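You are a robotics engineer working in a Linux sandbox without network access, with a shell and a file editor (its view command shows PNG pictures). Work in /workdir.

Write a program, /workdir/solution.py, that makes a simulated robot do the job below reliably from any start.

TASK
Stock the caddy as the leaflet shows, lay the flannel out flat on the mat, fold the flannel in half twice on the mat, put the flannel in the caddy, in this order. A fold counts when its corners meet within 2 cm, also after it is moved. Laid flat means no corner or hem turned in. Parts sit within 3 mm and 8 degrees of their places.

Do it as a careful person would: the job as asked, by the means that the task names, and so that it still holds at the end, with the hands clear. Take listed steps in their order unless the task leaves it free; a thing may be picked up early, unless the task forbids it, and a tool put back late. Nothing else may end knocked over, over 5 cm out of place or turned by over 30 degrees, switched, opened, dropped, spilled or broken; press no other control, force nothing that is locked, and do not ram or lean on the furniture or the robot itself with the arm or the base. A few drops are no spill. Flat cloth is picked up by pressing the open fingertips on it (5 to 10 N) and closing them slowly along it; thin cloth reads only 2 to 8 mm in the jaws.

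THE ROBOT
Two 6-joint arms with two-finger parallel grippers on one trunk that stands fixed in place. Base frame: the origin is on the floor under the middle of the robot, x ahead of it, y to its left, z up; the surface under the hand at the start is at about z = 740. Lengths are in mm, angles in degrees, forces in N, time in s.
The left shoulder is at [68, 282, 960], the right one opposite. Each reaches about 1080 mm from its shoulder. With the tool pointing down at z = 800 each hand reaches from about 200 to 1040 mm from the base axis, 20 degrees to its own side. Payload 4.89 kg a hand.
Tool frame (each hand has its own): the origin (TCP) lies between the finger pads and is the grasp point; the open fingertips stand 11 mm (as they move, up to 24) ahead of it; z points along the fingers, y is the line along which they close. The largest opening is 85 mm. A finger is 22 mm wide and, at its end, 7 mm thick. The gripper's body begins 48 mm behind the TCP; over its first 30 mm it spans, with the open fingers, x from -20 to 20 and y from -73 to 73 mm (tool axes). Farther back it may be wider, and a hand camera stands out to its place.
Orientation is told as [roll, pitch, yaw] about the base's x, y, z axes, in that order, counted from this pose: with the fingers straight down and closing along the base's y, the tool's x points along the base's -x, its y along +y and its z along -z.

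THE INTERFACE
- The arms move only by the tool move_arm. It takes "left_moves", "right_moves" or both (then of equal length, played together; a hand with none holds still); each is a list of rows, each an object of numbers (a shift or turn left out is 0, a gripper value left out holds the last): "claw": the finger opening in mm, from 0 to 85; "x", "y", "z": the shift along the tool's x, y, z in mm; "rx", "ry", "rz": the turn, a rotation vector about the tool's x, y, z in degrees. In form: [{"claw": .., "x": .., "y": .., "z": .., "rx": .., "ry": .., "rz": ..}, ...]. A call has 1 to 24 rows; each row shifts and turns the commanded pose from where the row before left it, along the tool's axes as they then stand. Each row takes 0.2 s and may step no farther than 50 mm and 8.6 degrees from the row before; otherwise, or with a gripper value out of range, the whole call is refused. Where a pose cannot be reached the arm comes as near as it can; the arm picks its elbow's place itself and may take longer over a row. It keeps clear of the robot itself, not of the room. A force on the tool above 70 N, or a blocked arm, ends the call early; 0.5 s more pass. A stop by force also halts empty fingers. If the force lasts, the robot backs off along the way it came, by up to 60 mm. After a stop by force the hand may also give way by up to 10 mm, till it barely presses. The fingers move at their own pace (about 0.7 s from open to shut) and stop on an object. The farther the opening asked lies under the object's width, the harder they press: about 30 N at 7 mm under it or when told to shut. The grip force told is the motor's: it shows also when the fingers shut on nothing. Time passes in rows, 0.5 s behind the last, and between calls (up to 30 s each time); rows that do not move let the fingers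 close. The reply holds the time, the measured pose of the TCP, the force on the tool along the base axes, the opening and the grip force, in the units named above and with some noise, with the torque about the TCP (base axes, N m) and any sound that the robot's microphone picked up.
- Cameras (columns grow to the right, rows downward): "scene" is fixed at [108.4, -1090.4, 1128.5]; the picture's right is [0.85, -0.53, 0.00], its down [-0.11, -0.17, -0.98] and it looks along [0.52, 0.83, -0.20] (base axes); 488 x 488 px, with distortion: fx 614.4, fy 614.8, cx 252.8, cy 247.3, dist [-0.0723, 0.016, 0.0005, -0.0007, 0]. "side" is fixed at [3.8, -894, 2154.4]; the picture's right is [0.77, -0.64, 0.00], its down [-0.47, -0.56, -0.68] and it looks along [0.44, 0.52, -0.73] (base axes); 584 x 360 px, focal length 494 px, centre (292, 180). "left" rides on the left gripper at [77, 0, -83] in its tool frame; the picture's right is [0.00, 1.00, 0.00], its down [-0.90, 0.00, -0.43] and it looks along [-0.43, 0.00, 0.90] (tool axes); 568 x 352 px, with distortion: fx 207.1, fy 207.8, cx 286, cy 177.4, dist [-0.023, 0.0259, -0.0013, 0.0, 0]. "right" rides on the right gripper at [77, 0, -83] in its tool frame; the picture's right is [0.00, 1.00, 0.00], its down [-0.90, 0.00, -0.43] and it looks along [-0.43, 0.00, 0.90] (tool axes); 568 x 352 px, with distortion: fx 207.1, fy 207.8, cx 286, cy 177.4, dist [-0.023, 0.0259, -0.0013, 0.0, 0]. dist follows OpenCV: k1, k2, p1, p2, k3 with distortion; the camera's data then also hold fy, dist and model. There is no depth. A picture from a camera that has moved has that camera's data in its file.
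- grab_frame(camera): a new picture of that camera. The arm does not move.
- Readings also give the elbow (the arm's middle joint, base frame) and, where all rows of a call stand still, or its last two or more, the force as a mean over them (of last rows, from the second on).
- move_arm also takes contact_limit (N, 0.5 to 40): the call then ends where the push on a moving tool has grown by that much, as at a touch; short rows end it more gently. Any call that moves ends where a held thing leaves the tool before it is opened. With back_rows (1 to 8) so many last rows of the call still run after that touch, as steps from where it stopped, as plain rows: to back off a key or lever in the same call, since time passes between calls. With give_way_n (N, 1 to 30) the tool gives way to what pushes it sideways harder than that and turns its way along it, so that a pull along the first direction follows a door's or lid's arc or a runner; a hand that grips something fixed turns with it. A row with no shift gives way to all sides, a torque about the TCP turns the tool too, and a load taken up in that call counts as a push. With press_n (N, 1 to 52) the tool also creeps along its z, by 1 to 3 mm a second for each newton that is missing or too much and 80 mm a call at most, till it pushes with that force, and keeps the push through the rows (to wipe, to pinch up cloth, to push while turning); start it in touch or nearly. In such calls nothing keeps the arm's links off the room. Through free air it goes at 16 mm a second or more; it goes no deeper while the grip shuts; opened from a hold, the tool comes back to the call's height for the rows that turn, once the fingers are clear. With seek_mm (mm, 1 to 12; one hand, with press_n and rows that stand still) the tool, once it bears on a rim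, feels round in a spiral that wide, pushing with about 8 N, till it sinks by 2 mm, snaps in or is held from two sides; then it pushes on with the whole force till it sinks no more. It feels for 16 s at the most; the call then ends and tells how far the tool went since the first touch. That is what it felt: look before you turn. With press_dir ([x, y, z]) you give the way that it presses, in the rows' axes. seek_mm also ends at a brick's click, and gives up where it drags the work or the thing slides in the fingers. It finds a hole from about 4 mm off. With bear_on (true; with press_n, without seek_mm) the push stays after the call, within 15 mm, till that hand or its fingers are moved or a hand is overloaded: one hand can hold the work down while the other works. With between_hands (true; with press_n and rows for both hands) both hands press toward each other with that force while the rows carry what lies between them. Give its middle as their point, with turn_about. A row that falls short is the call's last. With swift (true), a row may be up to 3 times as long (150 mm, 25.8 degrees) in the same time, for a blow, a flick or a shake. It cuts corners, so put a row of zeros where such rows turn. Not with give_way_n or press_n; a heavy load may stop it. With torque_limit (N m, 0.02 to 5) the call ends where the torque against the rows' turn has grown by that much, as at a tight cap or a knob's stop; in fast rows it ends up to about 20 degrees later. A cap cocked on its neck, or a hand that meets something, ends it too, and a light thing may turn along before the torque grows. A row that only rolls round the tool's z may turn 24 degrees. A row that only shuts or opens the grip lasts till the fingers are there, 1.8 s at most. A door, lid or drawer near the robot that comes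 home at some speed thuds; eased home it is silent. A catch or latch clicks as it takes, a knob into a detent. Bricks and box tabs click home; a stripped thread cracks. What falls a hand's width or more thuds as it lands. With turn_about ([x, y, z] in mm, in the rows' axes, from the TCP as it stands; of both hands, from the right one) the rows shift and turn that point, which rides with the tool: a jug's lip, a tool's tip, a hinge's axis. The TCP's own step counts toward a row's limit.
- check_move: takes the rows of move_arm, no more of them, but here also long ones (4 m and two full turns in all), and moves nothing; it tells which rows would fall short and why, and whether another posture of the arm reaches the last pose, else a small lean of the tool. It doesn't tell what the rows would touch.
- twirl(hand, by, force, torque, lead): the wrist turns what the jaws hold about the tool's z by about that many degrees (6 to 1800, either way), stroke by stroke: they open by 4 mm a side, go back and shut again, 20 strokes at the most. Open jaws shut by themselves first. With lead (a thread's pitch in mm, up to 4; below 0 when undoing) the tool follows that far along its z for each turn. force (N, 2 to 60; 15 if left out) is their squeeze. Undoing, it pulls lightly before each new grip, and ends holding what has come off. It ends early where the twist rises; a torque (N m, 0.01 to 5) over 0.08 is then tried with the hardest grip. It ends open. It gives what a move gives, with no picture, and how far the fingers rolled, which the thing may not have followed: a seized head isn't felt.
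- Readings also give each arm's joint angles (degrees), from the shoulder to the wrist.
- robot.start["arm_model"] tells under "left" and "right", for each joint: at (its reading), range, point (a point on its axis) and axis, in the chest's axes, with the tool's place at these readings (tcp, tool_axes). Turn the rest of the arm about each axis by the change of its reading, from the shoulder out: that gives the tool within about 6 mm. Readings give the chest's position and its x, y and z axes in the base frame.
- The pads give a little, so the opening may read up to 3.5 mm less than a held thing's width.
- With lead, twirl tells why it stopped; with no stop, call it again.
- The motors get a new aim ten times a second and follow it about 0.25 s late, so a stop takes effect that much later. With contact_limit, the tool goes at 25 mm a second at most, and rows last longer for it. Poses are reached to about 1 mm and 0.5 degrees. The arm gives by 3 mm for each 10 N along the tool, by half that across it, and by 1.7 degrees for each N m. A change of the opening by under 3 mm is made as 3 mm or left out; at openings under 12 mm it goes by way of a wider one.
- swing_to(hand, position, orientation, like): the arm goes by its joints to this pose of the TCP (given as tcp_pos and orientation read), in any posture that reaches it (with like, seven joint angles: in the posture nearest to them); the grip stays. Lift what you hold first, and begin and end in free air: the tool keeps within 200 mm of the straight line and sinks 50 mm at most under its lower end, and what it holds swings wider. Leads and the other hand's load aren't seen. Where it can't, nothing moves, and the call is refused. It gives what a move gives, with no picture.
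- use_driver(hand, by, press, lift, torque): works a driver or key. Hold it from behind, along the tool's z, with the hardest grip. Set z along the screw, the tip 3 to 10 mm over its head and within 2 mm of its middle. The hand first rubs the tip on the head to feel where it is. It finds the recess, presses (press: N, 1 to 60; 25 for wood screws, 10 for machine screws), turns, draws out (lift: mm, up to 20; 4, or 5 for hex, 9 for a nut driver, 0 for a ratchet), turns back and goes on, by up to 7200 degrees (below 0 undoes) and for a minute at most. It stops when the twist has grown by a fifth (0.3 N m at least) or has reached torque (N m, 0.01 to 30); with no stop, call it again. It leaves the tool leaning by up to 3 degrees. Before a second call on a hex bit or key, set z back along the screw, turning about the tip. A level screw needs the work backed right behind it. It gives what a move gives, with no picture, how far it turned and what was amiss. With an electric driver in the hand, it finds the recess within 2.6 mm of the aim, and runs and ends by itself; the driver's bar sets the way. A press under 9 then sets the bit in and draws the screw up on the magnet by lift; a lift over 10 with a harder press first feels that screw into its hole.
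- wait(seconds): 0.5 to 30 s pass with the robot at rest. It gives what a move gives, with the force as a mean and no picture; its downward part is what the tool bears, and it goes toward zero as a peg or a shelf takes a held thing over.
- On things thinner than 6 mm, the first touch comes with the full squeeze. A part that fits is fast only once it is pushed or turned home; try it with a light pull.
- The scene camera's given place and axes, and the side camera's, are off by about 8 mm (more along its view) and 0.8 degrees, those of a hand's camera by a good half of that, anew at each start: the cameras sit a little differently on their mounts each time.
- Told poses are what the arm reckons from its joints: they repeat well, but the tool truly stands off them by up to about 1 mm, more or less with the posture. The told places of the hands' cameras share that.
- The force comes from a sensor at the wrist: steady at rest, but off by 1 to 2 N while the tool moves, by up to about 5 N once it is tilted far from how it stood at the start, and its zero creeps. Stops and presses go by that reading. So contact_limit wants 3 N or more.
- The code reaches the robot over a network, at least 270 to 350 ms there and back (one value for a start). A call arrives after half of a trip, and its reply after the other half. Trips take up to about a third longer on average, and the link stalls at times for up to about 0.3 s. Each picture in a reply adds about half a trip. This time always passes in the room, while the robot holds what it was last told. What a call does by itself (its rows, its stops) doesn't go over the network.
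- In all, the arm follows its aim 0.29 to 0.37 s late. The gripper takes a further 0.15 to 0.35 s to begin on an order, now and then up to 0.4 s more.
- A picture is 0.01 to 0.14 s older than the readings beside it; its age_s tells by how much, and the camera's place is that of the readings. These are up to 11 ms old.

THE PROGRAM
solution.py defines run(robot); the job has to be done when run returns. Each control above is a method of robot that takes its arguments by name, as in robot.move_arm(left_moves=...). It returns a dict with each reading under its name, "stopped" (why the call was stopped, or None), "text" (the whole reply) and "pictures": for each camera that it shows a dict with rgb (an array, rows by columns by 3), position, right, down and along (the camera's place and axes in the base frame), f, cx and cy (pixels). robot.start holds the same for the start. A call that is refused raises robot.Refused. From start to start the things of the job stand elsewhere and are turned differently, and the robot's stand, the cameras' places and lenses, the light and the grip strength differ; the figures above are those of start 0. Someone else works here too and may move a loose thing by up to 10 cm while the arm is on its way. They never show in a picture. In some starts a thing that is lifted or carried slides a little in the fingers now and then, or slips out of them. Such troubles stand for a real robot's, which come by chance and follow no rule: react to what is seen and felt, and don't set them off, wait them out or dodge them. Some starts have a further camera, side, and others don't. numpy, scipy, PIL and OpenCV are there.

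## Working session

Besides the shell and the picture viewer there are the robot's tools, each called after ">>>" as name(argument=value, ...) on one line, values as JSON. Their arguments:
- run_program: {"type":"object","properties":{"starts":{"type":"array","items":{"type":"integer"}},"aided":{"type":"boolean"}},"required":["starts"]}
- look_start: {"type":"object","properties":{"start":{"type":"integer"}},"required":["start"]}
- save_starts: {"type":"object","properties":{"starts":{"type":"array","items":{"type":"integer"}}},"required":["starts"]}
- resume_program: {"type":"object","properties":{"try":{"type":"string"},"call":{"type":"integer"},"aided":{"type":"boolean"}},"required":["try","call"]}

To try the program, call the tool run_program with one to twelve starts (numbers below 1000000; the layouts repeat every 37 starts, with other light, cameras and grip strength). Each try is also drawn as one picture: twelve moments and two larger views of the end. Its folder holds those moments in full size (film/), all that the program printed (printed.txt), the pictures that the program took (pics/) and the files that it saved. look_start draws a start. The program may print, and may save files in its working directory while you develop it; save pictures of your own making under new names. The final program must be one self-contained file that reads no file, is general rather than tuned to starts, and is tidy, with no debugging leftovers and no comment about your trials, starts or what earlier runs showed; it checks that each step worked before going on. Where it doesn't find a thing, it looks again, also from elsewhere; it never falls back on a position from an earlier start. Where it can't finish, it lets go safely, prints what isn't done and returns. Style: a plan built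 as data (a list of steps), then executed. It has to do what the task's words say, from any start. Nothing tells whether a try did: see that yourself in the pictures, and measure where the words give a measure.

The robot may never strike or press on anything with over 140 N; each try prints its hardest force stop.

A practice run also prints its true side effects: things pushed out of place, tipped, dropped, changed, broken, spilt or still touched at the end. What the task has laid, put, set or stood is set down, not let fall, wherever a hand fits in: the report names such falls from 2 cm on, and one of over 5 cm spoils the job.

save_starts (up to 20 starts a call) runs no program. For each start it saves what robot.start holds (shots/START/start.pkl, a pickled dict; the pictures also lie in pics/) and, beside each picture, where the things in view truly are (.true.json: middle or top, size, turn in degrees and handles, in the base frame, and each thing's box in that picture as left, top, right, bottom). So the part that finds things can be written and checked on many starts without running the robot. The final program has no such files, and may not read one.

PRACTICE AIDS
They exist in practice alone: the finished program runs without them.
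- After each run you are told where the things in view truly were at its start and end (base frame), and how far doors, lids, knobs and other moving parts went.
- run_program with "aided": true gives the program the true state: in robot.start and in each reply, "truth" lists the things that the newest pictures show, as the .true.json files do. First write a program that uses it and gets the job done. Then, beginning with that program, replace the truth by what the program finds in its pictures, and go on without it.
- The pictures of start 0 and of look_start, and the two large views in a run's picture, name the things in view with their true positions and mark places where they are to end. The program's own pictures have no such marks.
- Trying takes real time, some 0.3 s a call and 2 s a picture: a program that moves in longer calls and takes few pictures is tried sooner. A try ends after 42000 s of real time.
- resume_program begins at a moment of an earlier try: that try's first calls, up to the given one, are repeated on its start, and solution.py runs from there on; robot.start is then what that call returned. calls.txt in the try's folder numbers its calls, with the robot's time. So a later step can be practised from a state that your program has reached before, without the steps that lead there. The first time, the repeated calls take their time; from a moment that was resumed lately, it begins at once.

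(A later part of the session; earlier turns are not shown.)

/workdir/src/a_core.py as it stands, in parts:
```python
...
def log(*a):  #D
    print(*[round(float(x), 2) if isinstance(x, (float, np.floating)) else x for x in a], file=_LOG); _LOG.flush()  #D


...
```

>>> run_program(starts=[1,6,14,24,25,2,7,11,16,19,21,22], aided=true)

```text
start 1: the program ran to its end; ended at 967 s after 445 calls; force stops 0; side effects: none; picture: runs/050_start1/film.png
truly, at the start (base frame, mm): red compound stick middle [997.0, -211.0, 771.0], turned 40.0 degrees; green compound stick middle [843.0, -218.0, 771.0], turned 55.0 degrees; white compound stick middle [751.0, -326.0, 771.0], turned 105.0 degrees; felt drum middle [999.0, -302.0, 754.0], turned 20.0 degrees; felt drum middle [736.0, -191.0, 754.0], turned 3.0 degrees; polish pot middle [859.0, -400.0, 764.0], turned 156.0 degrees; flannel middle [847.0, 331.0, 765.0], its own corners [[851.0, 435.0, 763.0], [825.0, 343.0, 743.0], [818.0, 210.0, 743.0], [904.0, 341.0, 743.0]], 18% lying open; mat top [833.0, 305.0, 742.0], turned -90.0 degrees; caddy top [781.0, -40.0, 746.0], turned -90.0 degrees
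truly, at the end (base frame, mm): red compound stick middle [928.0, 54.0, 779.0], turned 90.0 degrees; green compound stick middle [927.0, 19.0, 779.0], turned 90.0 degrees; white compound stick middle [928.0, -18.0, 779.0], turned 90.0 degrees; felt drum middle [929.0, -88.0, 782.0], turned 90.0 degrees; felt drum middle [929.0, -53.0, 782.0], turned 30.0 degrees; polish pot middle [929.0, -130.0, 772.0], turned -89.0 degrees; flannel middle [730.0, 288.0, 745.0], its own corners [[594.0, 138.0, 730.0], [831.0, 142.0, 752.0], [795.0, 421.0, 754.0], [604.0, 448.0, 736.0]], 68% lying open; mat top [833.0, 305.0, 742.0], turned -90.0 degrees; caddy top [778.0, -41.0, 746.0], turned -90.0 degrees
Stopped: LIMIT. Not done: lay the flannel out flat; fold the flannel in half; fold the flannel in half again; see where the caddy stands; put the flannel in the caddy.

start 6: the program ran to its end; ended at 936 s after 438 calls; force stops 0; side effects: none; picture: runs/050_start6/film.png
truly, at the start (base frame, mm): red compound stick middle [867.0, -217.0, 771.0], turned -71.0 degrees; green compound stick middle [675.0, -168.0, 771.0], turned -54.0 degrees; white compound stick middle [928.0, -167.0, 771.0], turned 116.0 degrees; felt drum middle [931.0, -240.0, 754.0], turned 169.0 degrees; felt drum middle [990.0, -59.0, 754.0], turned 0.0 degrees; polish pot middle [747.0, -213.0, 764.0], turned 51.0 degrees; flannel middle [797.0, 307.0, 764.0], its own corners [[807.0, 415.0, 753.0], [780.0, 316.0, 743.0], [777.0, 184.0, 743.0], [844.0, 325.0, 744.0]], 18% lying open; mat top [783.0, 355.0, 742.0], turned -90.0 degrees; caddy top [731.0, 10.0, 746.0], turned -90.0 degrees
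truly, at the end (base frame, mm): red compound stick middle [881.0, 105.0, 779.0], turned -90.0 degrees; green compound stick middle [881.0, 69.0, 779.0], turned 91.0 degrees; white compound stick middle [882.0, 32.0, 779.0], turned -90.0 degrees; felt drum middle [881.0, -37.0, 782.0], turned -121.0 degrees; felt drum middle [881.0, -3.0, 782.0], turned 79.0 degrees; polish pot middle [881.0, -79.0, 772.0], turned -88.0 degrees; flannel middle [758.0, 323.0, 747.0], its own corners [[839.0, 464.0, 749.0], [637.0, 490.0, 746.0], [616.0, 176.0, 743.0], [839.0, 187.0, 751.0]], 68% lying open; mat top [783.0, 355.0, 742.0], turned -90.0 degrees; caddy top [731.0, 10.0, 746.0], turned -90.0 degrees
Stopped: LIMIT. Not done: lay the flannel out flat; fold the flannel in half; fold the flannel in half again; see where the caddy stands; put the flannel in the caddy.

start 14: the program ran to its end; ended at 1029 s after 489 calls; force stops 0; side effects: none; picture: runs/050_start14/film.png
truly, at the start (base frame, mm): red compound stick middle [765.0, -190.0, 771.0], turned 119.0 degrees; green compound stick middle [936.0, -215.0, 771.0], turned 173.0 degrees; white compound stick middle [850.0, -142.0, 771.0], turned -179.0 degrees; felt drum middle [709.0, -111.0, 754.0], turned -52.0 degrees; felt drum middle [964.0, 49.0, 754.0], turned -66.0 degrees; polish pot middle [636.0, -166.0, 764.0], turned -57.0 degrees; flannel middle [760.0, 459.0, 763.0], its own corners [[814.0, 535.0, 763.0], [750.0, 480.0, 743.0], [666.0, 360.0, 743.0], [806.0, 437.0, 743.0]], 19% lying open; mat top [783.0, 405.0, 742.0], turned -90.0 degrees; caddy top [731.0, 60.0, 746.0], turned -90.0 degrees; polishing caddy middle [763.0, 60.0, 764.0], turned -90.0 degrees
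truly, at the end (base frame, mm): red compound stick middle [880.0, 156.0, 779.0], turned -90.0 degrees; green compound stick middle [880.0, 120.0, 779.0], turned -90.0 degrees; white compound stick middle [881.0, 83.0, 779.0], turned 90.0 degrees; felt drum middle [880.0, 47.0, 782.0], turned 39.0 degrees; felt drum middle [880.0, 13.0, 782.0], turned -166.0 degrees; polish pot middle [881.0, -29.0, 772.0], turned -89.0 degrees; flannel middle [742.0, 306.0, 760.0], its own corners [[803.0, 353.0, 788.0], [664.0, 308.0, 768.0], [786.0, 389.0, 753.0], [745.0, 361.0, 755.0]], 22% lying open; mat top [783.0, 405.0, 742.0], turned -90.0 degrees; caddy top [730.0, 61.0, 746.0], turned -90.0 degrees
Stopped: LIMIT. Not done: lay the flannel out flat; fold the flannel in half; fold the flannel in half again; see where the caddy stands; put the flannel in the caddy.

start 24: the program ran to its end; ended at 1116 s after 495 calls; force stops 0; side effects: none; picture: runs/050_start24/film.png
truly, at the start (base frame, mm): red compound stick middle [857.0, -243.0, 771.0], turned 178.0 degrees; green compound stick middle [985.0, -216.0, 771.0], turned -163.0 degrees; white compound stick middle [995.0, -71.0, 771.0], turned 4.0 degrees; felt drum middle [766.0, -332.0, 754.0], turned -168.0 degrees; felt drum middle [796.0, -154.0, 754.0], turned -103.0 degrees; polish pot middle [683.0, -181.0, 764.0], turned 125.0 degrees; flannel middle [881.0, 305.0, 766.0], its own corners [[908.0, 401.0, 755.0], [866.0, 321.0, 743.0], [844.0, 182.0, 743.0], [934.0, 304.0, 743.0]], 18% lying open; mat top [833.0, 355.0, 742.0], turned -90.0 degrees; caddy top [781.0, 10.0, 746.0], turned -90.0 degrees; polishing caddy middle [813.0, 10.0, 764.0], turned -90.0 degrees
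truly, at the end (base frame, mm): red compound stick middle [932.0, 102.0, 779.0], turned 89.0 degrees; green compound stick middle [932.0, 67.0, 779.0], turned -90.0 degrees; white compound stick middle [932.0, 30.0, 779.0], turned -91.0 degrees; felt drum middle [931.0, -40.0, 782.0], turned -108.0 degrees; felt drum middle [932.0, -6.0, 782.0], turned -34.0 degrees; polish pot middle [931.0, -81.0, 772.0], turned -93.0 degrees; flannel middle [813.0, 320.0, 747.0], its own corners [[892.0, 466.0, 764.0], [870.0, 196.0, 766.0], [693.0, 169.0, 754.0], [696.0, 463.0, 753.0]], 65% lying open; mat top [833.0, 355.0, 742.0], turned -90.0 degrees; caddy top [782.0, 9.0, 746.0], turned -90.0 degrees
Stopped: LIMIT. Not done: lay the flannel out flat; fold the flannel in half; fold the flannel in half again; see where the caddy stands; put the flannel in the caddy.

start 25: the program ran to its end; ended at 913 s after 443 calls; force stops 0; side effects: none; picture: runs/050_start25/film.png
truly, at the start (base frame, mm): red compound stick middle [668.0, -259.0, 771.0], turned -123.0 degrees; green compound stick middle [859.0, -324.0, 771.0], turned -167.0 degrees; white compound stick middle [740.0, -301.0, 771.0], turned -25.0 degrees; felt drum middle [926.0, -251.0, 754.0], turned -18.0 degrees; felt drum middle [732.0, -361.0, 754.0], turned -75.0 degrees; polish pot middle [832.0, -381.0, 764.0], turned -79.0 degrees; flannel middle [837.0, 276.0, 767.0], its own corners [[888.0, 368.0, 754.0], [822.0, 297.0, 743.0], [773.0, 191.0, 745.0], [878.0, 258.0, 743.0]], 17% lying open; mat top [833.0, 255.0, 742.0], turned -90.0 degrees; caddy top [781.0, -90.0, 746.0], turned -90.0 degrees; polishing caddy middle [813.0, -90.0, 764.0], turned -90.0 degrees
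truly, at the end (base frame, mm): red compound stick middle [929.0, 6.0, 779.0], turned -90.0 degrees; green compound stick middle [929.0, -29.0, 779.0], turned -90.0 degrees; white compound stick middle [928.0, -66.0, 779.0], turned 90.0 degrees; felt drum middle [929.0, -136.0, 782.0], turned 52.0 degrees; felt drum middle [929.0, -102.0, 782.0], turned -5.0 degrees; polish pot middle [929.0, -178.0, 772.0], turned -87.0 degrees; flannel middle [834.0, 228.0, 746.0], its own corners [[879.0, 92.0, 744.0], [865.0, 398.0, 743.0], [695.0, 365.0, 748.0], [730.0, 59.0, 747.0]], 65% lying open; mat top [833.0, 255.0, 742.0], turned -90.0 degrees; caddy top [779.0, -88.0, 746.0], turned -90.0 degrees
Stopped: LIMIT. Not done: lay the flannel out flat; fold the flannel in half; fold the flannel in half again; see where the caddy stands; put the flannel in the caddy.

start 2: the program ran to its end; ended at 913 s after 443 calls; force stops 0; side effects: none; picture: runs/050_start2/film.png
truly, at the start (base frame, mm): red compound stick middle [1005.0, -307.0, 771.0], turned -59.0 degrees; green compound stick middle [734.0, -372.0, 771.0], turned 17.0 degrees; white compound stick middle [723.0, -256.0, 771.0], turned 129.0 degrees; felt drum middle [756.0, -195.0, 754.0], turned 131.0 degrees; felt drum middle [864.0, -253.0, 754.0], turned -73.0 degrees; polish pot middle [860.0, -198.0, 764.0], turned 66.0 degrees; flannel middle [741.0, 347.0, 764.0], its own corners [[810.0, 418.0, 760.0], [731.0, 365.0, 743.0], [647.0, 274.0, 743.0], [788.0, 316.0, 743.0]], 18% lying open; mat top [783.0, 305.0, 742.0], turned -90.0 degrees; caddy top [731.0, -40.0, 746.0], turned -90.0 degrees
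truly, at the end (base frame, mm): red compound stick middle [881.0, 55.0, 779.0], turned -90.0 degrees; green compound stick middle [880.0, 19.0, 779.0], turned 90.0 degrees; white compound stick middle [881.0, -17.0, 779.0], turned 90.0 degrees; felt drum middle [880.0, -54.0, 782.0], turned 161.0 degrees; felt drum middle [881.0, -87.0, 782.0], turned -94.0 degrees; polish pot middle [880.0, -129.0, 772.0], turned -93.0 degrees; flannel middle [718.0, -49.0, 751.0], its own corners [[788.0, -126.0, 761.0], [774.0, -131.0, 747.0], [782.0, -136.0, 747.0], [791.0, -123.0, 761.0]], 26% lying open; mat top [783.0, 305.0, 742.0], turned -90.0 degrees; caddy top [730.0, -40.0, 746.0], turned -90.0 degrees

start 7: the program ran to its end; ended at 650 s after 337 calls; force stops 0; side effects: none; picture: runs/050_start7/film.png
truly, at the start (base frame, mm): red compound stick middle [825.0, -250.0, 771.0], turned -122.0 degrees; green compound stick middle [706.0, -152.0, 771.0], turned 104.0 degrees; white compound stick middle [848.0, -328.0, 771.0], turned -43.0 degrees; felt drum middle [769.0, -158.0, 754.0], turned 142.0 degrees; felt drum middle [638.0, -176.0, 754.0], turned 15.0 degrees; polish pot middle [916.0, -151.0, 764.0], turned -162.0 degrees; flannel middle [829.0, 336.0, 764.0], its own corners [[898.0, 402.0, 754.0], [821.0, 345.0, 743.0], [741.0, 253.0, 743.0], [875.0, 321.0, 743.0]], 17% lying open; mat top [783.0, 355.0, 742.0], turned -90.0 degrees; caddy top [731.0, 10.0, 746.0], turned -90.0 degrees; polishing caddy middle [763.0, 10.0, 764.0], turned -90.0 degrees
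truly, at the end (base frame, mm): red compound stick middle [879.0, 108.0, 779.0], turned -89.0 degrees; green compound stick middle [880.0, 72.0, 779.0], turned 91.0 degrees; white compound stick middle [881.0, 36.0, 779.0], turned 90.0 degrees; felt drum middle [882.0, -34.0, 782.0], turned -147.0 degrees; felt drum middle [881.0, 0.0, 782.0], turned 85.0 degrees; polish pot middle [882.0, -76.0, 772.0], turned -91.0 degrees; flannel middle [726.0, 9.0, 750.0], its own corners [[799.0, -70.0, 760.0], [781.0, -55.0, 747.0], [800.0, -68.0, 748.0], [806.0, -64.0, 761.0]], 27% lying open; mat top [783.0, 355.0, 742.0], turned -90.0 degrees; caddy top [731.0, 12.0, 746.0], turned -89.0 degrees

start 11: the program ran to its end; ended at 758 s after 384 calls; force stops 0; side effects: none; picture: runs/050_start11/film.png
truly, at the start (base frame, mm): red compound stick middle [872.0, -336.0, 771.0], turned 83.0 degrees; green compound stick middle [913.0, -287.0, 771.0], turned 98.0 degrees; white compound stick middle [638.0, -380.0, 771.0], turned -164.0 degrees; felt drum middle [742.0, -302.0, 754.0], turned 103.0 degrees; felt drum middle [666.0, -318.0, 754.0], turned -74.0 degrees; polish pot middle [933.0, -433.0, 764.0], turned 95.0 degrees; flannel middle [850.0, 244.0, 763.0], its own corners [[877.0, 334.0, 758.0], [824.0, 253.0, 743.0], [823.0, 131.0, 743.0], [900.0, 227.0, 743.0]], 18% lying open; mat top [783.0, 205.0, 742.0], turned -90.0 degrees; caddy top [731.0, -140.0, 746.0], turned -90.0 degrees; polishing caddy middle [763.0, -140.0, 764.0], turned -90.0 degrees
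truly, at the end (base frame, mm): red compound stick middle [882.0, -47.0, 779.0], turned 90.0 degrees; green compound stick middle [882.0, -82.0, 779.0], turned -91.0 degrees; white compound stick middle [881.0, -118.0, 779.0], turned -90.0 degrees; felt drum middle [881.0, -188.0, 782.0], turned 173.0 degrees; felt drum middle [881.0, -154.0, 782.0], turned -4.0 degrees; polish pot middle [881.0, -231.0, 772.0], turned -66.0 degrees; flannel middle [724.0, -142.0, 751.0], its own corners [[803.0, -213.0, 747.0], [800.0, -212.0, 747.0], [795.0, -219.0, 747.0], [788.0, -223.0, 764.0]], 27% lying open; mat top [783.0, 205.0, 742.0], turned -90.0 degrees; caddy top [731.0, -140.0, 746.0], turned -90.0 degrees; polishing caddy middle [763.0, -140.0, 764.0], turned -90.0 degrees

start 16: the program ran to its end; ended at 776 s after 401 calls; force stops 0; side effects: none; picture: runs/050_start16/film.png
truly, at the start (base frame, mm): red compound stick middle [771.0, -350.0, 771.0], turned 145.0 degrees; green compound stick middle [664.0, -408.0, 771.0], turned -119.0 degrees; white compound stick middle [775.0, -291.0, 771.0], turned -69.0 degrees; felt drum middle [864.0, -317.0, 754.0], turned -104.0 degrees; felt drum middle [621.0, -342.0, 754.0], turned 156.0 degrees; polish pot middle [842.0, -419.0, 764.0], turned 47.0 degrees; flannel middle [761.0, 234.0, 762.0], its own corners [[793.0, 331.0, 754.0], [748.0, 249.0, 743.0], [729.0, 124.0, 743.0], [816.0, 233.0, 749.0]], 17% lying open; mat top [783.0, 205.0, 742.0], turned -90.0 degrees; caddy top [731.0, -140.0, 746.0], turned -90.0 degrees; polishing caddy middle [763.0, -140.0, 764.0], turned -90.0 degrees
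truly, at the end (base frame, mm): red compound stick middle [881.0, -45.0, 779.0], turned 90.0 degrees; green compound stick middle [880.0, -81.0, 779.0], turned -90.0 degrees; white compound stick middle [881.0, -118.0, 779.0], turned 90.0 degrees; felt drum middle [881.0, -188.0, 782.0], turned -36.0 degrees; felt drum middle [881.0, -154.0, 782.0], turned -134.0 degrees; polish pot middle [881.0, -230.0, 772.0], turned -69.0 degrees; flannel middle [726.0, -140.0, 750.0], its own corners [[797.0, -215.0, 748.0], [798.0, -218.0, 753.0], [807.0, -215.0, 756.0], [805.0, -212.0, 750.0]], 26% lying open; mat top [783.0, 205.0, 742.0], turned -90.0 degrees; caddy top [731.0, -140.0, 746.0], turned -90.0 degrees; polishing caddy middle [763.0, -140.0, 764.0], turned -90.0 degrees

start 19: the program ran to its end; ended at 996 s after 495 calls; force stops 0; side effects: none; picture: runs/050_start19/film.png
truly, at the start (base frame, mm): red compound stick middle [840.0, -295.0, 771.0], turned 16.0 degrees; green compound stick middle [816.0, -364.0, 771.0], turned 85.0 degrees; white compound stick middle [741.0, -349.0, 771.0], turned 101.0 degrees; felt drum middle [735.0, -468.0, 754.0], turned 177.0 degrees; felt drum middle [679.0, -380.0, 754.0], turned -38.0 degrees; polish pot middle [912.0, -335.0, 764.0], turned 37.0 degrees; flannel middle [760.0, 256.0, 766.0], its own corners [[819.0, 332.0, 750.0], [747.0, 270.0, 743.0], [693.0, 157.0, 743.0], [808.0, 249.0, 751.0]], 17% lying open; mat top [783.0, 205.0, 742.0], turned -90.0 degrees; caddy top [731.0, -140.0, 746.0], turned -90.0 degrees; polishing caddy middle [763.0, -140.0, 764.0], turned -90.0 degrees
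truly, at the end (base frame, mm): red compound stick middle [880.0, -44.0, 779.0], turned 90.0 degrees; green compound stick middle [880.0, -81.0, 779.0], turned 90.0 degrees; white compound stick middle [881.0, -116.0, 779.0], turned -90.0 degrees; felt drum middle [880.0, -187.0, 782.0], turned -75.0 degrees; felt drum middle [881.0, -153.0, 782.0], turned 51.0 degrees; polish pot middle [881.0, -229.0, 772.0], turned -98.0 degrees; flannel middle [723.0, -143.0, 750.0], its own corners [[803.0, -213.0, 754.0], [796.0, -208.0, 753.0], [784.0, -219.0, 772.0], [788.0, -221.0, 763.0]], 27% lying open; mat top [783.0, 205.0, 742.0], turned -90.0 degrees; caddy top [730.0, -139.0, 746.0], turned -90.0 degrees; polishing caddy middle [762.0, -139.0, 764.0], turned -90.0 degrees

start 21: the program ran to its end; ended at 685 s after 348 calls; force stops 0; side effects: none; picture: runs/050_start21/film.png
truly, at the start (base frame, mm): red compound stick middle [962.0, -2.0, 771.0], turned 67.0 degrees; green compound stick middle [669.0, -168.0, 771.0], turned -47.0 degrees; white compound stick middle [762.0, -141.0, 771.0], turned 59.0 degrees; felt drum middle [877.0, -151.0, 754.0], turned 56.0 degrees; felt drum middle [906.0, -209.0, 754.0], turned -163.0 degrees; polish pot middle [755.0, -254.0, 764.0], turned 5.0 degrees; flannel middle [807.0, 477.0, 766.0], its own corners [[808.0, 581.0, 750.0], [786.0, 488.0, 743.0], [783.0, 344.0, 743.0], [862.0, 485.0, 743.0]], 18% lying open; mat top [783.0, 405.0, 742.0], turned -90.0 degrees; caddy top [731.0, 60.0, 746.0], turned -90.0 degrees; polishing caddy middle [763.0, 60.0, 764.0], turned -90.0 degrees
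truly, at the end (base frame, mm): red compound stick middle [880.0, 157.0, 779.0], turned 91.0 degrees; green compound stick middle [880.0, 121.0, 779.0], turned -90.0 degrees; white compound stick middle [881.0, 85.0, 779.0], turned 90.0 degrees; felt drum middle [881.0, 49.0, 782.0], turned 125.0 degrees; felt drum middle [881.0, 15.0, 782.0], turned -93.0 degrees; polish pot middle [882.0, -28.0, 772.0], turned -91.0 degrees; flannel middle [727.0, 58.0, 750.0], its own corners [[809.0, -16.0, 749.0], [806.0, -15.0, 748.0], [795.0, -15.0, 747.0], [798.0, -23.0, 750.0]], 28% lying open; mat top [783.0, 405.0, 742.0], turned -90.0 degrees; caddy top [731.0, 62.0, 746.0], turned -90.0 degrees

start 22: the program ran to its end; ended at 666 s after 337 calls; force stops 0; side effects: none; picture: runs/050_start22/film.png
truly, at the start (base frame, mm): red compound stick middle [874.0, -180.0, 771.0], turned -31.0 degrees; green compound stick middle [812.0, -205.0, 771.0], turned 54.0 degrees; white compound stick middle [932.0, -219.0, 771.0], turned 63.0 degrees; felt drum middle [717.0, -195.0, 754.0], turned 131.0 degrees; felt drum middle [781.0, -280.0, 754.0], turned 156.0 degrees; polish pot middle [929.0, -160.0, 764.0], turned -155.0 degrees; flannel middle [753.0, 362.0, 762.0], its own corners [[818.0, 441.0, 753.0], [743.0, 384.0, 743.0], [687.0, 276.0, 743.0], [784.0, 315.0, 743.0]], 18% lying open; mat top [783.0, 355.0, 742.0], turned -90.0 degrees; caddy top [731.0, 10.0, 746.0], turned -90.0 degrees
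truly, at the end (base frame, mm): red compound stick middle [882.0, 104.0, 779.0], turned -90.0 degrees; green compound stick middle [881.0, 69.0, 779.0], turned 90.0 degrees; white compound stick middle [882.0, 33.0, 779.0], turned 90.0 degrees; felt drum middle [881.0, -4.0, 782.0], turned -160.0 degrees; felt drum middle [881.0, -37.0, 782.0], turned -135.0 degrees; polish pot middle [881.0, -79.0, 772.0], turned -91.0 degrees; flannel middle [720.0, 5.0, 751.0], its own corners [[791.0, -71.0, 747.0], [793.0, -66.0, 751.0], [786.0, -79.0, 756.0], [782.0, -67.0, 747.0]], 26% lying open; mat top [783.0, 355.0, 742.0], turned -90.0 degrees; caddy top [731.0, 10.0, 746.0], turned -90.0 degrees
```

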